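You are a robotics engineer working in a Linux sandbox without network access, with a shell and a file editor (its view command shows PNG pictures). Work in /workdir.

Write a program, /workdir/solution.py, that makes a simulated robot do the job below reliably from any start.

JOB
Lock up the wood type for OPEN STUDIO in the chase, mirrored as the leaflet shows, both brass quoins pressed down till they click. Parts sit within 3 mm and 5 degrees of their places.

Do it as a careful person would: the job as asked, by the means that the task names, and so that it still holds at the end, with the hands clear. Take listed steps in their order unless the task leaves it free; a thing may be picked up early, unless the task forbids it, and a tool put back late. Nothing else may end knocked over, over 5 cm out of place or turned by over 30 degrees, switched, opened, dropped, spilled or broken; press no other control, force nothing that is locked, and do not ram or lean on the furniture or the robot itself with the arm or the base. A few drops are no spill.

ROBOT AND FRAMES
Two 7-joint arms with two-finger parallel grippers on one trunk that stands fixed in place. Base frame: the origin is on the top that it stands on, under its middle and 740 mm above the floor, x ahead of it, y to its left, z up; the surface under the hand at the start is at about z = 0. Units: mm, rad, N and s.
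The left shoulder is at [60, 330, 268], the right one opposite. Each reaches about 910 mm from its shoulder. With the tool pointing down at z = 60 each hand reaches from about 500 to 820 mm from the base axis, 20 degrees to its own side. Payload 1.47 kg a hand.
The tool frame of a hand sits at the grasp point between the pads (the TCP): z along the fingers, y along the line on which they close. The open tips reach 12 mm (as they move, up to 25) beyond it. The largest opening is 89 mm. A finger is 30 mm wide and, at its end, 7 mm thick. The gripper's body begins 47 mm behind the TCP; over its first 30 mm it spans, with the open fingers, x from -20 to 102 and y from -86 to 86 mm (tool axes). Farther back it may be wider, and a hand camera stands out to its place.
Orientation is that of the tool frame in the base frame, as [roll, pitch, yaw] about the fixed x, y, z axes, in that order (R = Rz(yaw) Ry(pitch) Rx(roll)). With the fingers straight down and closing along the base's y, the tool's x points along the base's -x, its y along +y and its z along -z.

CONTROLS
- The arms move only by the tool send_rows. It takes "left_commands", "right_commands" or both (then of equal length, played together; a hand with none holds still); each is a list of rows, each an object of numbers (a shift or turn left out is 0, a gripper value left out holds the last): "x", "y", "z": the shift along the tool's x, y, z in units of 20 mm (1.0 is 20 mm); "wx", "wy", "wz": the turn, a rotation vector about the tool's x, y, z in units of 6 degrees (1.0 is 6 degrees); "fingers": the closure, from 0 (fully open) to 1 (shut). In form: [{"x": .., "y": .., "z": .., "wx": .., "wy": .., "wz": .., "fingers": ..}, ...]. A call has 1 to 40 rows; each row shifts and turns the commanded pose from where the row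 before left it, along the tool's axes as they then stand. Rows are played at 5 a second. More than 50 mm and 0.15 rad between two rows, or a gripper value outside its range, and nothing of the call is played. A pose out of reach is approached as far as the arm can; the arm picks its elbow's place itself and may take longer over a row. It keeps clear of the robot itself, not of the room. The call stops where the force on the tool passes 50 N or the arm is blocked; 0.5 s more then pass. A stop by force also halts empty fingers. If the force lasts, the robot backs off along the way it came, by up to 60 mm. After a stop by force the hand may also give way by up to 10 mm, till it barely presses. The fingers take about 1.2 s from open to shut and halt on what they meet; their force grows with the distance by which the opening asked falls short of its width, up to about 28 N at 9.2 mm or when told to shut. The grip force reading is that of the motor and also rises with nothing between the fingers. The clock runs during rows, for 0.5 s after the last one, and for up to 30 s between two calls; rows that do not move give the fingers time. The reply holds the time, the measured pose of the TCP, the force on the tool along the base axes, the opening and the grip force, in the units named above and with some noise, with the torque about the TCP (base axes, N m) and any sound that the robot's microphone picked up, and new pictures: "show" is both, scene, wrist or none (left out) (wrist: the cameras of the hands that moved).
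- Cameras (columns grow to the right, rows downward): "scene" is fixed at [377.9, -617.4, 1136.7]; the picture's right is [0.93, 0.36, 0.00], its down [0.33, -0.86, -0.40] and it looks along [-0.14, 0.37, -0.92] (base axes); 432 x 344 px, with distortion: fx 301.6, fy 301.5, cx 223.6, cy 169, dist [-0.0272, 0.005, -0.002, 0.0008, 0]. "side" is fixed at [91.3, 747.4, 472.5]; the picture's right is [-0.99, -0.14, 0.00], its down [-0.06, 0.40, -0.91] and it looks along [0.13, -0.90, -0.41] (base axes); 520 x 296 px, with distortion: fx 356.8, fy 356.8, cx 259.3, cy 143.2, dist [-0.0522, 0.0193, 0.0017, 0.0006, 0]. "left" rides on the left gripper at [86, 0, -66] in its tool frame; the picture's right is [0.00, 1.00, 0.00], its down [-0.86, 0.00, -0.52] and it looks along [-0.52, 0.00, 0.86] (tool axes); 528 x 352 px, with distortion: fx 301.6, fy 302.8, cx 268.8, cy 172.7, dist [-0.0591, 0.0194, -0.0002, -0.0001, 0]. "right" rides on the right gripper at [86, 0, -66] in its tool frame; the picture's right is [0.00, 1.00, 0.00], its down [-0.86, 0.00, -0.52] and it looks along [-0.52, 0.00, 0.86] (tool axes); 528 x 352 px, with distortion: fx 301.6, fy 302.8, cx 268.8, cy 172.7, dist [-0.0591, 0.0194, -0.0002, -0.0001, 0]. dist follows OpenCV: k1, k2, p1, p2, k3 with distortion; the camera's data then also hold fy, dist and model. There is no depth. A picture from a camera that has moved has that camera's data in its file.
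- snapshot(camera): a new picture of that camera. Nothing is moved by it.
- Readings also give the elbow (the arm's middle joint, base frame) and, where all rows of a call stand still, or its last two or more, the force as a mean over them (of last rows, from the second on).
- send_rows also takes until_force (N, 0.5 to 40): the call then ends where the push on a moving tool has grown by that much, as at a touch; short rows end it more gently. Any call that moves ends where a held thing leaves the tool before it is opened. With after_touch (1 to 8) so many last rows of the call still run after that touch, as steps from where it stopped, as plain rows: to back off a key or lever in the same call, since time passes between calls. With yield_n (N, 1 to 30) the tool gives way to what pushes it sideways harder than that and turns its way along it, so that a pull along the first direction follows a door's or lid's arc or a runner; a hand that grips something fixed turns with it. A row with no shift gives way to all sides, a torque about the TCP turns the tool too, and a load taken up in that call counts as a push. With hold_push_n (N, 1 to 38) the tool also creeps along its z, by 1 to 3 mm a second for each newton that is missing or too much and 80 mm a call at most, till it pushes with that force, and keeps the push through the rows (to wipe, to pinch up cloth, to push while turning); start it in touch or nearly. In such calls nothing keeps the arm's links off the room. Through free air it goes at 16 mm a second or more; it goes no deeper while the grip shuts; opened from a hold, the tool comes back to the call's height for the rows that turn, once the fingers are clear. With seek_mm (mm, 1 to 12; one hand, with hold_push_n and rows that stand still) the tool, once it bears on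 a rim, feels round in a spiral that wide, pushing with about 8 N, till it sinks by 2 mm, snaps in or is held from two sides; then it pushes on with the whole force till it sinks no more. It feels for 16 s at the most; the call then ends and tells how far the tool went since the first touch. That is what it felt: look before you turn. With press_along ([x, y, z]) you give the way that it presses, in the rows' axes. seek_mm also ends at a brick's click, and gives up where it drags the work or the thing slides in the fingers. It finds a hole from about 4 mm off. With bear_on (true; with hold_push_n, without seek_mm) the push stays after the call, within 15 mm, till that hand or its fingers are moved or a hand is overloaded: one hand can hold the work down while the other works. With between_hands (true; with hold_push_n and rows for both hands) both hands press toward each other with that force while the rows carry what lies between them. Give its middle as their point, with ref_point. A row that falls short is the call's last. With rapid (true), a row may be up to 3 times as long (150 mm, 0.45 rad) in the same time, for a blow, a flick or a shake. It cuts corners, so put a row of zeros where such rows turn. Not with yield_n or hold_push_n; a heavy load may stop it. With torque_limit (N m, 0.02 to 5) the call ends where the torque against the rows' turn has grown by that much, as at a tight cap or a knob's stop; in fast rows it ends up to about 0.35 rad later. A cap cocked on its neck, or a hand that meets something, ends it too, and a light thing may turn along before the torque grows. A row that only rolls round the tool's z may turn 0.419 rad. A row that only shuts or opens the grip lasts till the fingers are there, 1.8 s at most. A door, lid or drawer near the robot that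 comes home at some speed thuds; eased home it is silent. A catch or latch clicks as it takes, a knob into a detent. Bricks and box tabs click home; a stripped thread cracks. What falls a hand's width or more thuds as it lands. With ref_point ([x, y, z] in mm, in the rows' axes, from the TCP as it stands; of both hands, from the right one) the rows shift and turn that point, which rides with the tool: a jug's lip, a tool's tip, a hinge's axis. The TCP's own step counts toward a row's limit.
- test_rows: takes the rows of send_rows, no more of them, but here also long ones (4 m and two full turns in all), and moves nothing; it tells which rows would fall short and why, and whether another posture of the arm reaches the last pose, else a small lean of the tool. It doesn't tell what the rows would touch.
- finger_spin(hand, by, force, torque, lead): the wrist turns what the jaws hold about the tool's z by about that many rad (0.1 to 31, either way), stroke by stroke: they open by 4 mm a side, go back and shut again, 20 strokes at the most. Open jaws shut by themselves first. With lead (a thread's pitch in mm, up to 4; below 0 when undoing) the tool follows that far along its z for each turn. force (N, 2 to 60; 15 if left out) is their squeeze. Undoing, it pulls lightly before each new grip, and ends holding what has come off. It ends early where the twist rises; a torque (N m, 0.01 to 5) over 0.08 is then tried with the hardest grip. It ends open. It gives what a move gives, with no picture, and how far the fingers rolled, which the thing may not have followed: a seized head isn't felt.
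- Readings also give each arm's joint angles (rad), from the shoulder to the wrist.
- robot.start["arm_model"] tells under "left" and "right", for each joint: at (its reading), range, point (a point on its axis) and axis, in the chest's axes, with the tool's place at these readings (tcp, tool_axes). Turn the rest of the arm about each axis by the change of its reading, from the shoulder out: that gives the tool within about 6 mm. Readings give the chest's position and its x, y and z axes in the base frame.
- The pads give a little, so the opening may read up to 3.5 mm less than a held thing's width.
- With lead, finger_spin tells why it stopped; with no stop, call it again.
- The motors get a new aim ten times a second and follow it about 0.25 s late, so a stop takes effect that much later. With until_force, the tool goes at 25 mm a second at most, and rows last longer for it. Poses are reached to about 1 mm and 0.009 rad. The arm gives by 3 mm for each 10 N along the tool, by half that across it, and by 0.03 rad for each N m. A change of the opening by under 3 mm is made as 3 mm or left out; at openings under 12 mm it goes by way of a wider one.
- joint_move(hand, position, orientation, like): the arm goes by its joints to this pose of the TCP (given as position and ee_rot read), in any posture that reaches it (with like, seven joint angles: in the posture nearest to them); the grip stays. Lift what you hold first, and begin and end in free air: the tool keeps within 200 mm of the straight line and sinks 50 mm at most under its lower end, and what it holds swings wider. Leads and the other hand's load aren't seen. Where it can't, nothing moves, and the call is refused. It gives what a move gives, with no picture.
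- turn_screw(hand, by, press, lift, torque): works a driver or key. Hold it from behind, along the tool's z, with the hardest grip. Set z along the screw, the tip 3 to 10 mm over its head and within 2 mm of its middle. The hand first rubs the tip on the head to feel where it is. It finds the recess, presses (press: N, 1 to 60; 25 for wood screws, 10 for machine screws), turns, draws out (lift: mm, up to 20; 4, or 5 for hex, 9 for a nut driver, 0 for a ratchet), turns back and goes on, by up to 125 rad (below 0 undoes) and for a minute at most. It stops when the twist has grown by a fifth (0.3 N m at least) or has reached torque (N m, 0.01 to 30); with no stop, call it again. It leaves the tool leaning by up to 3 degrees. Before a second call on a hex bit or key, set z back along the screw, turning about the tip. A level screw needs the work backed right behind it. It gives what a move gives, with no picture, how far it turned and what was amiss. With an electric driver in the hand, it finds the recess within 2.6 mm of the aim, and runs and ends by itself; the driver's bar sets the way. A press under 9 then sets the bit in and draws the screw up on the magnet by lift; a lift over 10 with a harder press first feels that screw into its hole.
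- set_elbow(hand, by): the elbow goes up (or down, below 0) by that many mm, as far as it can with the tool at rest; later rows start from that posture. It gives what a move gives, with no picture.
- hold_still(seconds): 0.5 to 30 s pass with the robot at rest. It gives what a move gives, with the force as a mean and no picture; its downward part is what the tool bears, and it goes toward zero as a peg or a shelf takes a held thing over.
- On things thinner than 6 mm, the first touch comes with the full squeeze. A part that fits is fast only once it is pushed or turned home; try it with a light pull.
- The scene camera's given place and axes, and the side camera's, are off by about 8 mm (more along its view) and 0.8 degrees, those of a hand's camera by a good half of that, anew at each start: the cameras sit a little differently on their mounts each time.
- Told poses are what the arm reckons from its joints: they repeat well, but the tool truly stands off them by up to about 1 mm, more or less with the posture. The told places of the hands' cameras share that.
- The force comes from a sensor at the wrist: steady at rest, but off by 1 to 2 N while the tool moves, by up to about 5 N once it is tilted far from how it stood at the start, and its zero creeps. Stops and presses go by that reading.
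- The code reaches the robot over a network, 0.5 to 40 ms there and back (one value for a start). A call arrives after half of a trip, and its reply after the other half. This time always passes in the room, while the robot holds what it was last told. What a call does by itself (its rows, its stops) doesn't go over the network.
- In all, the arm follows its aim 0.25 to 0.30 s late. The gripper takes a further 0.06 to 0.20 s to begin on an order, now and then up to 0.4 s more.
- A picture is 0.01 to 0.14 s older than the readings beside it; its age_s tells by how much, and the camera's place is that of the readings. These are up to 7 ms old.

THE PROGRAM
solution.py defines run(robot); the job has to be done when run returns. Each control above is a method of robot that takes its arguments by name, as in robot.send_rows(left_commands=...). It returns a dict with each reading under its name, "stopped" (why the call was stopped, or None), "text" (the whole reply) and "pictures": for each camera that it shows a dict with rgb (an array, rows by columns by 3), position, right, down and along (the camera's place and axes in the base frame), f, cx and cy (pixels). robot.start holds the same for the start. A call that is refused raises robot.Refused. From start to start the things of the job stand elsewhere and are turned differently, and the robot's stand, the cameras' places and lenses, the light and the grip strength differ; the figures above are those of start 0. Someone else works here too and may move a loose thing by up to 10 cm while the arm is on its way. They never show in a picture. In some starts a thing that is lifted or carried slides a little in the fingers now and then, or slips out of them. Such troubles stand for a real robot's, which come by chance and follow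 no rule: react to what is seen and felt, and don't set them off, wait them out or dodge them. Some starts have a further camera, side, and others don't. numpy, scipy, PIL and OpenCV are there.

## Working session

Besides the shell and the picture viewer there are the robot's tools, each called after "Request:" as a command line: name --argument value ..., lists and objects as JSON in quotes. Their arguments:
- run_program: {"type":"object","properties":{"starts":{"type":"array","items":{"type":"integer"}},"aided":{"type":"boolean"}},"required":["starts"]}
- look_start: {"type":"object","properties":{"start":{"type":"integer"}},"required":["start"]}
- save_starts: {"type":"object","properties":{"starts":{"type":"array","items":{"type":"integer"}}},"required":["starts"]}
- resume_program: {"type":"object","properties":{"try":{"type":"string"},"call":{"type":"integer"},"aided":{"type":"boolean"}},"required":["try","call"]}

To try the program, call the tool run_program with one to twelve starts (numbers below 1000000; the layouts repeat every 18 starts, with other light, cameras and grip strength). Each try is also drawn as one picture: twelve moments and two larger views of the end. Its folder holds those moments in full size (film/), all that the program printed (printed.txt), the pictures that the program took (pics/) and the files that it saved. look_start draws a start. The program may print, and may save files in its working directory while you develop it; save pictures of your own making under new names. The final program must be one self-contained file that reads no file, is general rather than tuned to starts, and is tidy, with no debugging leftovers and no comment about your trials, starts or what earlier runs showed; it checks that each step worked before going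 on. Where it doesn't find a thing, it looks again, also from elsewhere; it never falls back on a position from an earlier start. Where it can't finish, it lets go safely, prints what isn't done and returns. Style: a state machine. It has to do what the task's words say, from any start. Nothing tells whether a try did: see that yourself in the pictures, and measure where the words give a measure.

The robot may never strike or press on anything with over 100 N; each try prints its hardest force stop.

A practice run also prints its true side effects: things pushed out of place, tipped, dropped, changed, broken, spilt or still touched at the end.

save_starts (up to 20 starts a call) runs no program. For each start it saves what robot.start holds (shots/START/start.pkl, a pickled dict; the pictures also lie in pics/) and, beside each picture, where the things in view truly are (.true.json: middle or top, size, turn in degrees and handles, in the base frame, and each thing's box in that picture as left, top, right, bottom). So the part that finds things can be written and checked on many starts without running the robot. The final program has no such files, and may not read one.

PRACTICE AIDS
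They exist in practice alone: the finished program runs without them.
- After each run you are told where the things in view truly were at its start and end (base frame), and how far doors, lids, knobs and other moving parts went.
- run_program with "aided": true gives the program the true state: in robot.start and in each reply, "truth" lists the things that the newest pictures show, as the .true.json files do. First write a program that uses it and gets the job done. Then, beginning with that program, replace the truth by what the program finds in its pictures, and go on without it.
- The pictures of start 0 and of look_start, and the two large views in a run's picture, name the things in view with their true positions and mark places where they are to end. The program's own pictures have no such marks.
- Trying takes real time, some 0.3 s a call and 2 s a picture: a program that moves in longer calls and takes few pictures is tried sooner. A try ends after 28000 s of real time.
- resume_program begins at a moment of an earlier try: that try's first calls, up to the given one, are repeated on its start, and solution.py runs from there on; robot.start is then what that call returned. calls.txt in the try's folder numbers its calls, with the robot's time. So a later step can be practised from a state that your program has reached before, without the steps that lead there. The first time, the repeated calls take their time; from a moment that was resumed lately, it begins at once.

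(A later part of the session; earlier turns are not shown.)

```bash
cd /workdir && cat src/g_plans.py
```

```text
# ------------------------------------------------------------------------------------ planning

TRAVEL_FLOOR = 46.0     # nothing on the table or in the chase is higher
LOOK_HEIGHT = 100.0
RELEASE = 6.0           # the jaws let go by opening this much wider than the part
UPPER_ARM_ROOM = 100.0  # round the other arm's shoulder
NEARLY_SHUT = 4.0
RAKE_GAP = 2.5          # a finger that is to push a part comes down this far behind it
HANDOVER_OFFSET = 44.0


@dataclass
class Grasp:
    """The tool's pose in the frame of a part, and what the part is taken for."""
    hand: Hand
    pose: np.ndarray
    width: float
    rest: np.ndarray = None     # the way it is to be set aside on the table
    to_hand_over: bool = False
    opening: float = OPEN


def cheapest(costs, options, judge, patience=60):
    """The option for which its cost plus what `judge` adds is least; `judge` gives None for one that won't do."""
    best, least = None, np.inf
    for index in np.argsort(costs)[:patience]:
        if costs[index] >= least:
            break
        extra = judge(options[index])
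        if extra is not None and costs[index] + extra < least:
            best, least = options[index], costs[index] + extra
    return best


def strain(margin):
    """The cost of working near the limits of an arm."""
    return np.where(margin < 0, np.inf, 0.4 * np.maximum(14 - margin, 0))


def tool_at(tips, closing, along, width):
    """The tool's pose with its fingertips at a point, shut on something that wide."""
    return frame(np.array([np.cross(closing, along), closing, along]).T, tips - tip_reach(width - 2) * along)


def grasps_for_slot(slot):
    """Tool poses, in the part's frame, with which it can go into its slot."""
    kind, toward, along = slot.kind, slot.toward @ slot.pose[:3, :3], slot.along @ slot.pose[:3, :3]
    width, height = abs(toward @ kind.size), kind.size[2]
    if kind.glyph:
        depth, offsets = height - 8, [kind.size[0] / 2 - FINGER_HALF_WIDTH - min(4.5, kind.size[0] / 4)]
    elif slot.is_quoin:
        depth, offsets = 8, [0]
    else:
        depth, offsets = (11 if kind is REGLET else 7), [12, -12, 0, 30, -30]
    return [(tool_at((height / 2 - depth) * Z + offset * along, side * toward, -Z, width), width, abs(offset) / 30)
            for offset in offsets for side in (1, -1)]


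def grasps_for_table(kind, lie, rest):
    """Tool poses, in the part's frame, that take it from one way of lying and can leave it in another."""
    up, new_up, found = lie[2, :3], rest[2, :3], []
    for axis, width in zip(np.eye(3), kind.size):
        if width > 70 or abs(axis @ up) + abs(axis @ new_up) > 0.5 or (kind.glyph and axis[2]):
            continue
        for closing in axis, -axis:
            aside = np.cross(closing, -up)
            height, span = abs(up @ kind.size), abs(aside @ kind.size)
            if up @ new_up > 0.5:
                offsets = (0, 25, -25, 50, -50) if span > 70 else (0, 10, -10)
                for lean, offset, depth in itertools.product(np.radians((0, 12, -12, 24, -22, 36, 48)), offsets, (15, 7)):
                    tips = max(height - depth, 3 + FINGER_HALF_WIDTH * abs(np.sin(lean))) - height / 2
                    pose = tool_at(tips * up + offset * aside, closing, np.sin(lean) * aside - np.cos(lean) * up, width)
                    found.append((pose, width, 8 * abs(lean) + abs(offset) / span * 10 + (depth < 10) * 4))
            elif aside @ new_up > 0.5:
                for lean in np.radians((30, 25, 20)):
                    tips = (2 + FINGER_HALF_WIDTH * np.sin(lean) - height / 2) * up
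                    tips = tips + (2 + FINGER_HALF_WIDTH * np.cos(lean) - span / 2) * new_up
                    pose = tool_at(tips, closing, -np.cos(lean) * up - np.sin(lean) * new_up, width)
                    found.append((pose, width, 3 - 4 * lean))
    return found


def handover_grasp(up, end):
    """The tool's pose in the reglet's frame, coming down on one of its ends with the camera outward."""
    closing = np.cross(-up, end * Y)
    width, height = abs(closing @ REGLET.size), abs(up @ REGLET.size)
    return tool_at(HANDOVER_OFFSET * end * Y + max(3 - height / 2, -2) * up, closing, -up, width), width


def over(point, height, yaw, lean=0.0):
    """The tool's pose from which its camera has the point in the clear part of its picture."""
    return shift(*point) @ pointing(yaw, lean) @ shift(0.4 * (height + 66) - 86, 0, -height)


class Planner:
    """Chooses poses and ways that the arms can take without touching anything."""

    def __init__(self, bench, hands):
        self.bench, self.hands = bench, hands
        self.barred = []    # (hand, pose) that turned out not to work

    def other(self, hand):
        return self.hands[hand is self.hands[0]]

    def body_of(self, hand, pose, opening):
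        arm = solve_arm(hand.shoulder, pose)[1][0]
        return [box.placed(pose) for box in finger_boxes(opening) + palm_boxes(opening)] + \
               [Box(shift(*point), np.full(3, 0.8 * ARM_RADIUS)) for point in arm]

    def room(self, hand, poses, opening, without=None, fine=True, extra=()):
        """The least gap between the hand or its arm and anything else, over the poses."""
        poses = np.reshape(poses, (-1, 4, 4))
        things = self.bench.obstacles(without) + list(extra) + [Column(self.other(hand).shoulder, UPPER_ARM_ROOM, 650)]
        gap = clearance(apply(poses, hand_points(round(opening), fine)), things)
        foreign = [thing for thing in things if np.linalg.norm((thing.pose[:3, 3] - hand.shoulder)[:2]) > 1]
        return min(gap, clearance(solve_arm(hand.shoulder, poses)[1], foreign, 25 + ARM_RADIUS) - ARM_RADIUS)

    def allowed(self, hand, pose):
        return not any(hand is who and distance(pose, there) < 12 and angle_between(pose, there) < 8
                       for who, there in self.barred)

    def effort(self, hand, poses):
        """About the seconds that it takes the hand to get to each pose, and the strain of standing there."""
        poses = np.reshape(poses, (-1, 4, 4))
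        joints, _, margin = solve_arm(hand.shoulder, poses)
        way = np.linalg.norm(poses[:, :3, 3] - hand.pose[:3, 3], axis=1)
        winding = np.abs(joints[:, 6] - hand.joints[6])
        other = self.other(hand)
        crowding = 4 * (1 - ramp(np.linalg.norm((poses[:, :3, 3] - other.shoulder)[:, :2], axis=1), 170, 270))
        for who, there in self.barred:
            crowding += 3 * (who is hand) * (np.linalg.norm(poses[:, :3, 3] - there[:3, 3], axis=1) < 70)
        return np.maximum(way / 200, winding / 45) + strain(margin) + crowding + 2 * (not other.parked)

    def route(self, hand, goal):
        """A path through free air to the goal, or None."""
        start, other = hand.target, self.other(hand)
        extra = self.body_of(other, other.pose, other.width) + [Box.between((-900, -1500, 0), (1500, 1500, TRAVEL_FLOOR))]
        cargo = np.zeros((1, 3)) if hand.load is None else hand.load.box.surface(15)

        def room(poses):
            poses = np.array(poses)
            return min(self.room(hand, poses, OPEN if hand.load is None else hand.width, None, False, extra),
                       clearance(apply(poses, cargo), self.bench.obstacles() + extra))

        least_room = min(14, room([start]), room([goal])) - 3
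        least_margin = min(4, *hand.margin([start, goal])) - 4
        a, b = start[:3, 3] - hand.shoulder, goal[:3, 3] - hand.shoulder
        share = np.array([0.12, 0.3, 0.5, 0.7, 0.88])
        bulge, straight = np.sin(np.pi * share) ** 0.5, a + share[:, None] * (b - a)
        bearings = heading(a) + share * (heading(b) - heading(a))
        radii = np.interp(share, (0, 1), (np.hypot(*a[:2]), np.hypot(*b[:2])))
        ways = [straight] + [np.array([direction(angle) for angle in bearings]) * (radii + wider * bulge)[:, None] +
                             straight * Z for wider in (0, 60, -80, 140, -170, -260)]
        ways = [way + higher * bulge[:, None] * Z for way in ways for higher in (0, 30, 80, 160, 270)]
        ways.sort(key=lambda way: np.linalg.norm(np.diff([a, *way, b], axis=0), axis=1).sum() + way[:, 2].max())
        for way in ways:
            path = hand.sweep(start, way + hand.shoulder, goal, hand.joints[6])
            if hand.margin(path).min() >= least_margin and room(path) >= least_room:
                return path
        return None

    def viewpoint(self, point, heights, hands=None, unlike=()):
        """A hand and a pose from which to look at a point, in another direction than the poses given."""
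        options = [(hand, over(point, height, yaw, lean), rank + abs(lean) / 8) for hand in hands or self.hands
                   for rank, height in enumerate(heights) for yaw in range(0, 360, 20) for lean in (0, 18, -15)]
        costs = np.concatenate([self.effort(hand, [pose for who, pose, _ in options if who is hand])
                                for hand in hands or self.hands]) + [cost for _, _, cost in options]
        costs += [sum(max(0, 100 - angle_between(pose, known)) / 3 for known in unlike) for _, pose, _ in options]
        best = cheapest(costs, options, lambda option: self.free_air(*option[:2]))
        return best and best[:2]

    def free_air(self, hand, pose):
        return 0 if self.allowed(hand, pose) and self.room(hand, pose, OPEN, fine=False) > 15 else None

    def survey_view(self):
        """The hand and the pose that show the most of the table not yet seen, and the cells that it should show."""
        bench = self.bench
        off = np.linalg.norm(bench.cells - apply(bench.chase, CHASE_MIDDLE), axis=1)
        free = np.min([thing.gap(bench.cells) for thing in bench.tall_things() + bench.ironwork()], 0) > 15
        worth = bench.curiosity * ~bench.seen * free * (1.1 - ramp(off, 400, 650))
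        poses = np.array([over(cell, 250, yaw) for cell in bench.cells[::7] for yaw in range(0, 360, 45)])
        local = apply(np.array([inverse(pose @ CAMERA) for pose in poses]), bench.cells)
        across, down = local[..., 0] / np.maximum(local[..., 2], 1), local[..., 1] / np.maximum(local[..., 2], 1)
        shown = (np.abs(across) < 0.68) & (down > -0.44) & (down < 0.14) & (np.linalg.norm(local, axis=2) < 470)
        gain = shown @ worth
        options = [(hand, pose, cells) for hand in self.hands for pose, cells in zip(poses, shown)]
        costs = np.concatenate([(self.effort(hand, poses) + 10) / np.maximum(gain, 1e-9) for hand in self.hands])
        return cheapest(np.where(costs < 60, costs, np.inf), options, lambda option: self.free_air(*option[:2]), 200)

    def judge_grasp(self, grasp, part):
        """Sets how wide the jaws open, and gives the cost of the little room that there is, or None."""
        tool = part.pose @ grasp.pose
        hover = moved(tool, LOOK_HEIGHT * Z)
        if not self.allowed(grasp.hand, tool) or grasp.hand.margin(hover)[0] < -2 \
                or self.room(grasp.hand, hover, OPEN, part, False) < 5:
            return None
        above, best = [moved(tool, height * Z) for height in (8, 25, 55)], None
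        if min(self.room(grasp.hand, tool, grasp.width + extra, part) for extra in (-2, 4)) < 1.0:
            return None
        for extra in (16, 11, 7):
            room = self.room(grasp.hand, above + [moved(tool, 3 * Z)], grasp.width + extra, part)
            cost = (16 - extra) / 4 + 2 * max(0, 4 - room)
            if room > 1.5 and (best is None or cost < best):
                best, grasp.opening = cost, grasp.width + extra
        return best

    def useful_grasps(self, slot, part):
        """The grasps, with their costs, that take a part straight to its slot or else turn it toward upright."""
        kind, lie = part.kind, levelled(part.pose)
        if kind.upright(part.pose):
            place = self.bench.place_of(slot)
            return [(Grasp(hand, same @ pose, width), cost + float(strain(hand.margin(place @ pose))[0]) +
                     abs(np.diff(hand.wind([part.pose @ same @ pose, place @ pose]))[0]) / 45)
                    for same in kind.alike if (part.pose @ same)[2, 2] > 0.8
                    for pose, width, cost in grasps_for_slot(slot) for hand in self.hands]
        if kind is REGLET:
            return [(Grasp(hand, *handover_grasp(lie[2, :3], end), to_hand_over=True), 0)
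                    for end in (1, -1) for hand in self.hands]
        rests = [lie @ turn(axis, angle) for axis in (Y, X) for angle in (90, -90)]
        rests = [rest for rest in rests if kind.upright(rest)] or rests[:2]
        return [(Grasp(hand, pose, width, rest), cost) for rest in rests
                for pose, width, cost in grasps_for_table(kind, lie, rest) for hand in self.hands]

    def best_grasp(self, options, part, judge):
        costs = np.array([cost + np.linalg.norm(part.middle - grasp.hand.shoulder) / 100 for grasp, cost in options])
        for hand in self.hands:
            own = [index for index, (grasp, _) in enumerate(options) if grasp.hand is hand]
            if own:
                costs[own] += self.effort(hand, [part.pose @ options[index][0].pose for index in own])
        return cheapest(costs, [grasp for grasp, _ in options], judge, 120)

    def grasp(self, slot, part):
        """How to take a part on its way to the slot; if nothing else will do, in order to move it to a better spot."""
        lie = levelled(part.pose)

        def judge(grasp):
            cost = self.judge_grasp(grasp, part)
            if cost is None or grasp.rest is None:
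                return cost
            held = Part(part.kind, inverse(grasp.pose))
            return None if self.spot(grasp.hand, held, [grasp.rest], part.pose @ grasp.pose, slot, part) is None else cost

        return self.best_grasp(self.useful_grasps(slot, part), part, judge) or self.best_grasp(
            [(Grasp(hand, pose, width, lie), cost)
             for pose, width, cost in grasps_for_table(part.kind, lie, lie) for hand in self.hands], part, judge)

    def spot(self, hand, load, rests, start, slot=None, without=None):
        """The pose on a free patch of table at which to leave a held part, fit for its next step toward the slot."""
        spots = self.bench.free_spots(load.kind, without)
        radius = np.linalg.norm((spots - hand.shoulder)[:, :2], axis=1)
        way = np.linalg.norm(spots - start[:3, 3], axis=1) / 100 + \
            np.linalg.norm(spots - apply(self.bench.chase, CHASE_MIDDLE), axis=1) / 200 + \
            6 * (1 - ramp(np.linalg.norm(spots, axis=1), 180, 300)) + 3 * (1 - ramp(radius, 250, 330))
        way[(radius < 250) | (radius > 620)] = np.inf
        nearest = [index for index in np.argsort(way)[:80] if np.isfinite(way[index])]
        if not nearest:
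            return None
        lies = [shift(z=load.kind.extent(rest)[2] / 2) @ turn(Z, yaw) @ rest for rest in rests for yaw in range(0, 360, 20)]
        options = np.array([moved(lie, spots[index]) for index in nearest for lie in lies])
        tools = options @ inverse(load.pose)
        joints, _, margin = solve_arm(hand.shoulder, tools)
        margin = np.minimum(margin, hand.margin(shift(z=70) @ tools))
        costs = np.repeat(way[nearest], len(lies)) + 1.5 * strain(margin) + \
            np.abs(joints[:, 6] - hand.wind(start)[0]) / 60 + np.abs(joints[:, 4]) / 30
        width = load.kind.extent(load.pose)[1]

        def judge(pose):
            tool, part = pose @ inverse(load.pose), Part(load.kind, pose)
            if not self.allowed(hand, tool) or self.room(hand, tool, width + 14, without) < 0.3:
                return None
            room = clearance(apply(tool, hand_points(round(width + 14), True)), self.bench.obstacles(without)[1:])
            if room < 8 or slot and not self.best_grasp(self.useful_grasps(slot, part), part,
                                                        lambda grasp: self.judge_grasp(grasp, part)):
                return None
            return (25 - room) / 20

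        return cheapest(costs, options, judge, 150)

    def set_down(self, hand, slot):
        """The pose at which to let the held part go: as near its slot as the fingers allow."""
        load, bench = hand.load, self.bench
        opening, shape = load.kind.extent(load.pose)[1] + RELEASE, load.box.surface(4)
        if slot.kind.stuff == 'dark':
            gaps, lifts, asides = (2.5, 3.5), np.arange(9, 20), (2, 3.5)
        else:
            gaps, lifts, asides = np.arange(12, 24), (0.8, 2.5, 4.5), (4, 2.5, 6, 8) if slot.kind.glyph else (6, 8)
        options = [(same, gap, lift, aside) for same in load.kind.alike
                   for gap, lift, aside in itertools.product(gaps, lifts, asides)
                   if (same @ inverse(load.pose))[2, 2] < -0.9]

        def pose_of(option, slid=0.0):
            same, gap, lift, aside = option
            return moved(bench.place_of(slot) @ same, bench.outward(lift * Z - gap * slot.toward - (aside - slid) * slot.along))

        def judge(option):
            tool = pose_of(option) @ inverse(load.pose)
            beside = clearance(apply(moved(tool, 3 * Z), shape), bench.obstacles())
            if beside < 1.2 or not self.allowed(hand, tool):
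                return None
            room = self.room(hand, [tool, moved(tool, 5 * Z), moved(tool, 10 * Z)], opening)
            return None if room < 0.3 else 3 * max(0, 1.8 - room) + 3 * max(0, 1.8 - beside)

        tools = [pose_of(option) @ inverse(load.pose) for option in options]
        if not tools:
            return None
        costs = self.effort(hand, tools) + [0.1 * gap + 0.5 * lift + 0.3 * abs(aside - asides[0]) for _, gap, lift, aside in options]
        best = cheapest(costs, options, judge, 200)
        return best and pose_of(best)

    def rake(self, part, way, travel):
        """A hand, its opening and its pose behind a part, from which it pushes the part that way.

        It pushes with one open finger, rolled so that the other is raised clear, or else with the back
        of its nearly shut fingers.
        """
        corners, across = part.box.corners() - part.middle, np.cross(way, Z)
        half, back = (corners @ across).max(), (corners @ way).min()
        bottom, top = part.body.bounds()[0][2], part.body.bounds()[1][2]
        limit = half + FINGER_HALF_WIDTH - min(2 * half - 2, 22) if half < 30 else 0
        steady = max(5, -0.8 * back)    # pushed higher than this, it may tip if it has room to
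        highest = min(top - bottom - 3.4, steady if travel > -0.8 * back else np.inf)
        options, costs = [], []
        for hand, side, (opening, roll), offset, height in itertools.product(
                self.hands, (1, -1), ((NEARLY_SHUT, 0), (OPEN, 19), (OPEN, 12)), {0, limit, -limit},
                bottom + np.arange(3.5, highest)):
            ahead, down = apply(turn(across, roll), [way, -Z])
            tip = part.middle * (1, 1, 0) + (back - RAKE_GAP) * way + offset * across + height * Z
            middle = tip + (opening / 2 if roll else -opening / 2 - PLATE) * ahead
            options.append((hand, opening, tool_at(middle, side * ahead, down, opening + 2)))
            costs.append((height - bottom) / 12 + 2 * (height - bottom > steady) + abs(offset) / 10 + 3 * (roll == 0))
        costs = np.array(costs) + np.concatenate([self.effort(hand, [pose for who, _, pose in options if who is hand])
                                                  for hand in self.hands])

        def judge(option):
            hand, opening, tool = option
            if not self.allowed(hand, tool) or self.room(hand, moved(tool, (RAKE_GAP - 0.8) * way), opening) < 0.3:
                return None
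            poses = [moved(tool, step) for step in (10 * Z, 4 * Z, 0 * Z, travel / 2 * way, (travel + RAKE_GAP) * way)]
            room = self.room(hand, poses, opening, part)
            return None if room < 0.3 else 4 * max(0, 2 - room)

        return cheapest(costs, options, judge, 400)

    def meeting(self, giver, slot):
        """The reglet's pose in the air at which the other hand can take it by its narrow way, and that hand's grasp."""
        taker, load = self.other(giver), giver.load
        tool_in_part = inverse(load.pose)
        end, up = np.sign(tool_in_part[1, 3]), -np.sign(tool_in_part[0, 2]) * X
        poses, grasps = [], []
        for new_up in Z, -Z:
            grasp = Grasp(taker, *handover_grasp(new_up, -end))
            high = unit(up + new_up)
            lie = frame(np.array([np.cross(Y, high), Y, high]))
            for x, y, z, yaw in itertools.product(range(230, 520, 45), range(-270, 271, 45), (85, 110), range(0, 360, 20)):
                poses.append(shift(x, y, z) @ turn(Z, yaw) @ lie)
                grasps.append(grasp)
        poses = np.array(poses)
        gives, takes = poses @ tool_in_part, poses @ np.array([grasp.pose for grasp in grasps])
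        middles = poses[:, :3, 3] * (1, 1, 0)
        beneath = np.min([thing.gap(middles + 10 * Z) for thing in self.bench.obstacles()[1:]], 0)
        costs = self.effort(giver, gives) + strain(giver.margin(gives)) + 2 * strain(taker.margin(takes)) + \
            poses[:, 2, 3] / 40 + 4 * (1 - ramp(beneath, 0, 80)) + \
            5 * (1 - ramp(STONE.placed(self.bench.chase).gap(middles + 10 * Z), -40, 70))
        costs[giver.side * gives[:, 1, 2] > -0.4] = np.inf

        def judge(index):
            give, take, width = gives[index], takes[index], grasps[index].width
            ready = take @ shift(z=-60)
            if not self.allowed(giver, give) or taker.margin(ready)[0] < 0:
                return None
            room = min(self.room(giver, give, 50, fine=False),
                       self.room(taker, [take, ready], width + 30, None, False, self.body_of(giver, give, 50)))
            return None if room < 8 else (25 - room) / 5

        index = cheapest(costs, range(len(costs)), judge, 300)
        return None if index is None else (poses[index], grasps[index])
```

```bash
cd /workdir && cat src/c_vision.py src/d_finding.py
```

```text
# ------------------------------------------------------------------------------------ pictures

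def ramp(value, low, high):
    return np.clip((value - low) / (high - low), 0, 1)


class View:
    """A picture, the pose of its camera, and the boxes that stand in its way."""

    def __init__(self, picture, pose=None, screens=()):
        axes = np.array([picture['right'], picture['down'], picture['along']], float).T
        self.pose = frame(Rotation.from_matrix(axes).as_matrix(), picture['position']) if pose is None else pose
        self.screens = list(screens)
        self.focal = np.array([picture['f'], picture.get('fy', picture['f'])], float)
        self.centre = np.array([picture['cx'], picture['cy']], float)
        self.lens = np.array(picture.get('dist', np.zeros(5)), float)
        self.rgb = cv2.GaussianBlur(np.asarray(picture['rgb'], np.float32), (0, 0), 0.7)
        self.size = np.array(self.rgb.shape[1::-1])
        chroma = -np.diff(np.log(self.rgb + 8), axis=2)
        grey = (np.abs(chroma.sum(2)) < 0.22) & (self.rgb[..., 1] > 45)
        self.chroma = chroma - (np.median(chroma[grey], 0) if grey.any() else 0)
        self.red = ramp(self.chroma[..., 0] - self.chroma[..., 1], 0.25, 0.4)
        self.warm = ramp(self.chroma.sum(2), 0.1, 0.3) * (1 - self.red)

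    @property
    def eye(self):
        return self.pose[:3, 3]

    def grain(self, point):
        """The size of a pixel at that point."""
        return np.linalg.norm(point - self.eye, axis=-1) / self.focal[0]

    def project(self, points):
        local = (points - self.eye) @ self.pose[:3, :3]
        flat = np.clip(local[..., :2] / np.maximum(local[..., 2:], 1.0), -3, 3)
        x, y = flat[..., 0], flat[..., 1]
        k1, k2, p1, p2, k3 = self.lens
        r2 = np.minimum(x * x + y * y, 2.0)
        radial = 1 + r2 * (k1 + r2 * (k2 + r2 * k3))
        bent = np.stack([x * radial + 2 * p1 * x * y + p2 * (r2 + 2 * x * x),
                         y * radial + 2 * p2 * x * y + p1 * (r2 + 2 * y * y)], -1)
        return np.where(local[..., 2:] > 1.0, bent * self.focal + self.centre, -1e3)

    def rays(self, pixels):
        matrix = np.array([[self.focal[0], 0, self.centre[0]], [0, self.focal[1], self.centre[1]], [0, 0, 1]])
        flat = cv2.undistortPoints(np.array(pixels, float).reshape(-1, 1, 2), matrix, self.lens).reshape(-1, 2)
        return np.c_[flat, np.ones(len(flat))] @ self.pose[:3, :3].T

    def at_height(self, pixels, height):
        rays = self.rays(pixels)
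        return self.eye + rays * ((height - self.eye[2]) / np.minimum(rays[:, 2], -1e-3))[:, None]

    def inside(self, pixels, border=3):
        return ((pixels > border) & (pixels < self.size - 1 - border)).all(-1)

    def shows(self, points, screens=(), border=3):
        seen = self.inside(self.project(points), border)
        for screen in itertools.chain(self.screens, screens):
            seen &= ~screen.hides(points, self.eye)
        return seen

    def sample(self, pixels, image=None):
        pixels = pixels.astype(np.float32)
        return cv2.remap(self.rgb if image is None else image, pixels[..., 0], pixels[..., 1],
                         cv2.INTER_LINEAR, borderMode=cv2.BORDER_REPLICATE)

    def paint(self, image, rings, value, origin=0.0, scale=1):
        """Fills rings of 3-D points into an image that begins at the pixel `origin`."""
        cv2.fillPoly(image, [np.int32(16 * ((self.project(ring) - origin + 0.5) * scale - 0.5)) for ring in rings],
                     value, shift=4)

    def paint_solid(self, image, corners, value, origin=0.0, scale=1):
        if (((corners - self.eye) @ self.pose[:3, 2]) > 5).all():
            hull = cv2.convexHull(np.float32(self.project(corners)), returnPoints=False)
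            self.paint(image, [corners[hull[:, 0]]], value, origin, scale)

    def covered(self, boxes, border=0):
        """The pixels that the boxes and the view's own screens take up."""
        mask = np.zeros(self.size[::-1], np.uint8)
        for box in itertools.chain(self.screens, boxes):
            self.paint_solid(mask, box.corners(), 1)
        return cv2.dilate(mask, np.ones((2 * border + 1,) * 2, np.uint8)) > 0

    def visible_edges(self, edges, screens=()):
        """The edges in sight, and which of them are outlines rather than creases."""
        toward = unit(self.eye - edges.point)
        first, second = (edges.first * toward).sum(1), (edges.second * toward).sum(1)
        outline = (first > 0) != (second > 0)
        keep = outline | (edges.crease & (np.minimum(first, second) > 0.12))
        keep[keep] = self.shows(edges.point[keep], screens)
        return edges.only(keep), outline[keep]

    def find_edges(self, edges, outline, reach):
        """For each edge point: its pixel, outward normal, the offset to the best edge found, and its strength."""
        pixel = self.project(edges.point)
        along = unit(self.project(edges.point + 0.5 * edges.tangent) - pixel)
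        normal = along[:, ::-1] * (1, -1)
        outward = self.project(edges.point + unit(edges.first + edges.second)) - pixel
        normal *= np.where((normal * outward).sum(1) < 0, -1, 1)[:, None]
        steps = np.arange(-np.ceil(2 * reach) - 2, np.ceil(2 * reach) + 2.1, 0.5)
        line = pixel[:, None] + steps[:, None] * normal[:, None]
        profile = sum(self.sample(line + k * along[:, None]) for k in (-0.8, 0, 0.8)) / 3
        change = profile[:, 4:-2] - profile[:, 2:-4]
        inner, outer = profile[:, :-6], profile[:, 6:]
        grey = change.mean(2, keepdims=True)
        slope = np.sqrt(grey[..., 0] ** 2 + 3 * ((change - grey) ** 2).sum(2))
        level = 25 + 0.5 * (inner + outer).mean(2)
        sense = (np.log((inner + 8) / (outer + 8)) * POLARITY[edges.style][:, None]).sum(2)
        gate = np.where(outline[:, None], np.clip(0.45 + 7 * sense, 0.1, 1), 0.8)
        strength = gate * np.tanh(np.maximum(slope - 1.2, 0) / level / 0.09)
        offsets = steps[3:-3]
        peak = (slope >= np.roll(slope, 1, 1)) & (slope > np.roll(slope, -1, 1))
        peak[:, [0, -1]] = False
        best = np.argmax(peak * strength * np.exp(-0.5 * (offsets / reach) ** 2), 1)
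        row = np.arange(len(best))
        before, at, after = (slope[row, best + k] for k in (-1, 0, 1))
        fine = np.clip(0.25 * (after - before) / np.maximum(2 * at - before - after, 1e-3), -0.3, 0.3)
        return pixel, normal, offsets[best] + fine, (peak * strength)[row, best]


FLAT = np.array([30, 30, 1e-3, 1e-5, 1e-5, 0.5])
LOOSE = np.array([30, 30, 8, 0.01, 0.01, 0.5])
FREE = np.array([30, 30, 30, 0.5, 0.5, 0.5])
SAGGING = np.array([0.1, 0.7, 3, 0.01, 0.1, 0.01])
SLIDING = np.array([3, 0.7, 3, 0.01, 0.1, 0.01])


def fit_pose(views, edges, pose, spread, reaches=(3, 2, 1.5, 1, 1), screens=(), axes=np.eye(4), sieve=None):
    """Moves a model onto the edges in the pictures.

    `spread` says how far it may shift and turn (rad) along the given axes. Returns the pose, the
    share of its edges that the pictures bear out, and how many edge points were in sight.
    """
    pivot = frame(axes[:3, :3], apply(pose, edges.point.mean(0)))
    start, total, support, count = inverse(pivot) @ pose, np.zeros(6), 0.0, 0
    for reach in reaches:
        placed = edges.placed(pose)
        rows, offsets, strengths, weights = [], [], [], []
        for view in views:
            seen, outline = view.visible_edges(placed.only(sieve(pose, view.eye)) if sieve else placed, screens)
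            if not len(outline):
                continue
            pixel, normal, offset, strength = view.find_edges(seen, outline, reach)
            pull = np.stack([((view.project(seen.point + 0.2 * axis) - pixel) * normal).sum(1) / 0.2
                             for axis in pivot[:3, :3].T], 1)
            lever = (seen.point - pivot[:3, 3]) @ pivot[:3, :3] - total[:3]
            rows.append(np.c_[pull, np.cross(lever, pull)])
            offsets.append(offset)
            strengths.append(strength)
            weights.append(np.where(outline, 1.0, 0.5))
        count = sum(map(len, offsets))
        if count < 8:
            return pose, 0.0, count
        rows, offsets, strengths, weights = map(np.concatenate, (rows, offsets, strengths, weights))
        step = np.zeros(6)
        for scale in (reach, 0.6 * reach, 0.4 * reach, 0.4 * reach):
            weight = weights * strengths / (1 + ((offsets - rows @ step) / scale) ** 2) / 0.8 ** 2
            step = np.linalg.solve(rows.T @ (rows * weight[:, None]) + np.diag(spread ** -2.0),
                                   rows.T @ (weight * offsets) - total / spread ** 2)
        total += step
        pose = pivot @ twist(total) @ start
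        support = np.average(strengths * np.exp(-0.5 * ((offsets - rows @ step) / 0.8) ** 2), weights=weights)
    return pose, support, count

# ------------------------------------------------------------------------------------ finding things

TABLE = Box.between((-60, -740, -40), (790, 740, 0))
SURE, LIKELY, UNLIKE = 0.8, 0.7, 0.5    # scores of a match
HUES = dict(dark=(10, 34), wood=(37, 56), brass=(44, 90))


@dataclass(eq=False)
class Part:
    """A part as last seen. `score` says how well it matched, `grain` is that picture's mm per pixel."""
    kind: Kind
    pose: np.ndarray
    score: float = 0.0
    grain: float = 9.0

    @property
    def middle(self):
        return self.pose[:3, 3]

    @property
    def box(self):
        return self.kind.box.placed(self.pose)

    @property
    def body(self):
        return self.kind.body.placed(self.pose)


def window_round(view, box, border):
    """The first pixel and the one past the last of the picture's piece that holds the box."""
    pixels = view.project(box.corners())
    return (np.clip(np.int32(pixels.min(0)) - border, 0, view.size),
            np.clip(np.int32(pixels.max(0)) + border + 1, 0, view.size))


def drawing(view, kind, pose, low, high):
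    """The part drawn into a piece of the picture: a layer each for ground, letter face, letter flanks and sides."""
    eye = apply(inverse(pose), view.eye)
    faces = [face for face in kind.faces if np.cross(face[1] - face[0], face[2] - face[1]) @ (eye - face[0]) > 0]
    labels = np.zeros(3 * (high - low)[::-1], np.uint8)
    for label, face in enumerate(faces, 3):
        view.paint(labels, [apply(pose, face)], label, low, 3)
    body, facing = labels > 0, eye[2] > kind.size[2] / 2
    for depth in np.linspace(RELIEF, 0, 4) if kind.glyph else ():
        rings = [apply(pose, np.c_[ring, np.full(len(ring), kind.size[2] / 2 - depth)]) for ring in kind.glyph]
        relief = np.zeros_like(labels)
        view.paint(relief, rings, 1, low, 3)
        labels[(relief > 0) & (facing | ~body)] = 1 if facing and depth == 0 else 2
    return np.stack([cv2.resize(np.uint8(labels == label) * 255, tuple(high - low), interpolation=cv2.INTER_AREA)
                     for label in range(3 + len(faces))], -1) / np.float32(255)


def likeness(view, kind, pose, screens=()):
    """How much of the picture round this pose the part's faces explain, each with one colour, from 0 to 1."""
    low, high = window_round(view, kind.box.placed(pose), 5)
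    if (high - low < 12).any():
        return 0.0
    layers = drawing(view, kind, pose, low, high)
    outline = layers[..., 0] < 0.5
    use = cv2.dilate(np.uint8(outline), np.ones((9, 9))) > 0
    core = apply(pose, kind.core)
    for screen in itertools.chain(view.screens, screens):
        mask = np.zeros(use.shape, np.uint8)
        view.paint_solid(mask, screen.corners(), 1, low)
        if mask.any():
            use &= (cv2.dilate(mask, np.ones((3, 3))) == 0) | (outline & ~screen.hides(core, view.eye).any())
    if (use & outline).sum() < 60:
        return 0.0
    window = np.s_[low[1]:high[1], low[0]:high[0]]
    rgb, chromas = view.rgb[window][use], view.chroma[window][use]
    lengthwise = np.argwhere(use)[:, ::-1] @ np.diff(view.project(apply(pose, [-Y, Y])), axis=0)[0]
    shading = np.vander((lengthwise - lengthwise.mean()) / (lengthwise.std() + 1e-6), 3 if kind.size[1] > 100 else 1)
    # A plain part among neighbours has little ground round it to stand out from: grey makes up for that.
    lacking = 0 if kind.glyph else max(0, int(0.3 * use.sum()) - (use & ~outline).sum())
    total = unexplained = 0.0
    for blur, seen, weight in (1.0, rgb.mean(1, keepdims=True), 0), (1.4, 1.5 * np.diff(rgb, axis=1), lacking):
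        drawn = cv2.GaussianBlur(layers, (0, 0), blur)[use]
        basis = (drawn[:, :, None] * shading[:, None]).reshape(len(drawn), -1)
        total += (seen.mean(0) ** 2).sum() * weight / (1 + weight / len(seen))
        seen = seen - shading @ np.linalg.lstsq(shading, seen, rcond=None)[0]
        colours = np.linalg.solve(basis.T @ basis + 0.05 * np.eye(basis.shape[1]), basis.T @ seen)
        unexplained += ((seen - basis @ colours) ** 2).sum()
        total += (seen ** 2).sum() + 9 * len(seen)
    matter = drawn[:, 3:].sum(1) ** 4
    chroma = matter @ chromas / max(matter.sum(), 1e-6)
    least, most = HUES[kind.stuff]
    off_hue = max(least - heading(chroma), heading(chroma) - most)
    fitting = ramp(chroma.sum(), 0.08, 0.2) * (1 - 0.4 * ramp(off_hue, 0, 10))
    if kind.glyph and drawn[:, 1].max() > 0.7:
        ink = drawn[:, 1] ** 4 @ chromas / (drawn[:, 1] ** 4).sum()
        fitting *= 0.6 + 0.4 * ramp(ink[0] - chroma[0] if kind.name == 'star' else (chroma - ink).sum(), 0, 0.08)
    return fitting * (1 - unexplained / total)


def match(views, kind, pose, spread, reaches, screens=(), axes=np.eye(4)):
    """Fits a part to the pictures from a pose near the true one."""
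    pose, support, count = fit_pose(views, kind.edges, pose, spread, reaches, screens, axes, kind.unhidden)
    look = np.mean([likeness(view, kind, pose, screens) for view in views])
    grain = min(view.grain(pose[:3, 3]) for view in views)
    return Part(kind, pose, 0.7 * look + 0.3 * support if count >= 20 else 0.0, grain)


def match_held(view, tool, load, behind):
    """Finds a part in the jaws, which let it slide along the pads and turn about the closing line."""
    kind, open_view = load.kind, copy.copy(view)
    open_view.screens = []
    low, high = window_round(view, Box(tool @ shift(*load.middle), kind.extent(load.pose) / 2 + (14, 0, 12)), 3)
    window = np.s_[low[1]:high[1], low[0]:high[0]]
    reward = np.where(open_view.covered(behind, 2)[window], 0.3, 1.0)

    def evidence(pose, warm=None):
        """How far the colours within the part's outline speak for it; at best, if none are given."""
        layers = drawing(view, kind, pose, low, high)
        matter, letter = layers[..., 3:].sum(2), layers[..., 1:3].sum(2)
        if warm is None:
            return (reward * matter + 0.4 * letter).sum() + 1
        stain = warm * (kind.name != 'star')
        return (matter * (reward * warm - (1 - warm)) + letter * (0.4 - 1.4 * stain)).sum()

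    def fit(change, spread, reaches):
        pose, support, count = fit_pose([open_view], kind.edges, tool @ change @ load.pose, spread, reaches,
                                        axes=tool, sieve=kind.unhidden)
        share = evidence(pose, view.warm[window]) / max(expected, evidence(pose))
        pose = inverse(tool) @ pose
        doubt = np.abs(pose - load.pose)[:3, 3] @ (0.02, 0, 0.005) + 0.004 * angle_between(pose, load.pose)
        return Part(kind, pose, 0.7 * share + 0.3 * support - doubt if count >= 20 else 0.0, view.grain(tool[:3, 3]))

    expected = evidence(tool @ load.pose)
    best = fit(np.eye(4), SAGGING, (3, 2, 1.5, 1, 1))
    for x, z, angle in itertools.product((0, 5, -5), (0, 4, 8), (0, 12, -12, 28, -28)):
        if best.score < SURE:
            other = fit(shift(x, 0, z) @ turn(Y, angle), SLIDING if x else SAGGING, (6, 4, 3, 2, 1.5, 1))
            best = max(best, other, key=lambda part: part.score)
    return best


def footprints(view, ground, ignored, screens, step=1.5):
    """Rectangles (pose, width, length) of the wood or brass things that stand on a level, and if each is seen whole."""
    rim = view.at_height(rectangle(0, 0, *view.size), ground)[:, :2]
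    low = np.maximum(np.maximum(rim.min(0), view.eye[:2] - 500), TABLE.corners().min(0)[:2])
    high = np.minimum(np.minimum(rim.max(0), view.eye[:2] + 500), TABLE.corners().max(0)[:2])
    if (high - low < 20).any():
        return []
    grid = np.stack(np.meshgrid(*(np.arange(a, b, step) for a, b in zip(low, high)), [ground]), -1)[:, :, 0]
    warm = np.float32(view.warm * ~ignored)
    blind = np.float32(view.covered(screens))
    disc = cv2.getStructuringElement(cv2.MORPH_ELLIPSE, (7, 7))
    standing, unseen = np.ones(grid.shape[:2], np.uint8), np.zeros(grid.shape[:2], np.uint8)
    for height in (1, 8, 15):
        pixels = view.project(grid + height * Z)
        out = ~view.inside(pixels, 1) | (view.sample(pixels, blind) > 0.5)
        standing &= cv2.morphologyEx(np.uint8((view.sample(pixels, warm) > 0.4) & ~out), cv2.MORPH_CLOSE, disc)
        unseen |= out
    unseen = cv2.dilate(unseen, disc)
    count, labels, stats, _ = cv2.connectedComponentsWithStats(standing)
    found = []
    for label in np.flatnonzero(stats[1:, cv2.CC_STAT_AREA] * step ** 2 > 170) + 1:
        cells = labels == label
        centre, (width, length), angle = cv2.minAreaRect(np.float32(grid[cells][:, :2]))
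        if width > length:
            width, length, angle = length, width, angle + 90
        halo = 4 * view.grain(np.array([*centre, ground])) - step
        found.append((shift(*centre, ground) @ turn(Z, angle), width - halo, length - halo, not unseen[cells].any()))
    return found


def identify(view, footprint, width, length, fallen=(), screens=()):
    """The parts that could stand on this footprint, the best match first. Kinds in `fallen` may lie any way up."""
    reach = max(2.5, 4 / view.grain(footprint[:3, 3]))
    options = []
    for kind in KINDS:
        for rest in kind.rests if kind in fallen else kind.rests[:1 if kind.glyph else 2]:
            tried = []
            for yaw in (0, 90, 180, 270):
                lie = turn(Z, yaw) @ rest
                across, along, height = kind.extent(lie)
                if abs(width - across) < 10 and abs(length - along) < 12 and \
                        all(angle_between(kind.nearest_alike(lie, other), other) > 1 for other in tried):
                    tried.append(lie)
                    options.append(match([view], kind, footprint @ shift(z=height / 2) @ lie, FLAT,
                                         (reach, 2, 1.2), screens))
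    return sorted(options, key=lambda part: -part.score)


def find_chase(views):
    """The chase's rough pose from its red head bar, or None."""
    best, pose = 0.0, None
    for view in views:
        count, labels, stats, _ = cv2.connectedComponentsWithStats(np.uint8((view.red > 0.9) & (view.rgb[..., 0] > 70)))
        for label in np.flatnonzero(stats[1:, cv2.CC_STAT_AREA] > 40) + 1:
            points = view.at_height(np.argwhere(labels == label)[:, ::-1], STONE_HEIGHT + WALL_HEIGHT)
            centre, (width, length), angle = cv2.minAreaRect(np.float32(points[:, :2]))
            if width > length:
                width, length, angle = length, width, angle + 90
            if abs(length - WIDTH) > 25 or not 8 < width < 40 or TABLE.gap(np.array([*centre, 0])) > 0:
                continue
            for yaw in (angle + 90, angle - 90):
                guess = shift(*centre, STONE_HEIGHT) @ turn(Z, yaw) @ shift(WIDTH / 2, -WALL / 2)
                guess, support, seen = fit_pose([view], CHASE_EDGES, guess, LOOSE, (5, 4, 3, 2, 1.5, 1))
                worth = (support - 0.35) * seen / np.linalg.norm(view.eye - guess[:3, 3])
                if worth > best:
                    best, pose = worth, shift(*guess[:2, 3], STONE_HEIGHT) @ turn(Z, heading(guess[:2, 0]))
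    return pose


def find_leaflet(views, chase):
    """The pose of the leaflet that stands beyond the chase's head, or None."""
    edges = SHEET_EDGES.only(SHEET_EDGES.first[:, 2] > 0.1)
    inner, outer = (edges.point[::2] + k * edges.second[::2] for k in (-5, 9))
    ahead = chase @ shift(-WIDTH / 2, 0, -STONE_HEIGHT) @ turn(Z, 90)
    grid = np.stack(np.meshgrid(np.arange(50, 260, 7), np.arange(-200, 200, 7), [0]), -1).reshape(-1, 1, 3)
    lights = [np.where(view.covered([STONE.placed(chase)], 2), np.nan, np.log(cv2.blur(view.rgb[..., 2], (3, 3)) + 8))
              for view in views]
    best, pose = -np.inf, None
    for yaw in range(-20, 21, 2):
        total = 0
        for view, light in zip(views, lights):
            a, b = (view.project(apply(ahead, grid + apply(turn(Z, yaw), ring))) for ring in (inner, outer))
            contrast = np.nan_to_num(np.clip(view.sample(a, light) - view.sample(b, light), -0.3, 0.3) - 0.1)
            total = total + (contrast * view.inside(a) * view.inside(b)).sum(1)
        if total.max() > best:
            best, pose = total.max(), ahead @ shift(*grid[total.argmax(), 0]) @ turn(Z, yaw)
    return fit_pose(views, SHEET_EDGES, pose, FLAT, (6, 4, 3, 3))[0] if best > 2 else None


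def calibrate(shots, chase):
    """A hand camera's pose on its tool and the chase's pose, from (view, tool pose) pairs that show the chase."""
    sightings = []
    for view, tool in shots:
        guess = find_chase([view])
        guess = chase if guess is None else guess
        walls = [box.placed(guess) for box in WALLS + LUGS]
        pose = fit_pose([view], CHASE_EDGES, guess, LOOSE, (6, 4, 3, 2))[0]
        for reaches in (3, 2, 1.5), (1.5, 1, 1):
            pose, support, count = fit_pose([view], CHASE_EDGES, pose, FREE, reaches, walls)
            walls = [box.placed(pose) for box in WALLS + LUGS]
        edges, outline = view.visible_edges(CHASE_EDGES.placed(pose), walls)
        pixel, normal, offset, strength = view.find_edges(edges, outline, 1.5)
        good = (strength > 0.4) & (np.abs(offset) < 1.2)
        if support > 0.5 and good.sum() > 80:
            sightings.append((view, tool, apply(inverse(pose), edges.point[good]), normal[good],
                              (pixel + normal * offset[:, None])[good]))
    if len(sightings) < 3:
        return None

    def unpack(x):
        return CAMERA @ twist(x[:6]), chase @ twist([x[6], x[7], 0, 0, 0, x[8]])

    def misfit(x):
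        mount, pose = unpack(x)
        slack = x[9:].reshape(-1, 3)
        errors = [x[:3] / 8, x[3:6] / 0.015, x[9:] / 0.25]
        for (view, tool, points, normal, pixel), own in zip(sightings, slack):
            view.pose = moved(tool, own) @ mount
            errors.append(((view.project(apply(pose, points)) - pixel) * normal).sum(1) / 0.7)
        return np.concatenate(errors)

    return unpack(least_squares(misfit, np.zeros(9 + 3 * len(sightings)), loss='soft_l1', x_scale='jac').x)
```

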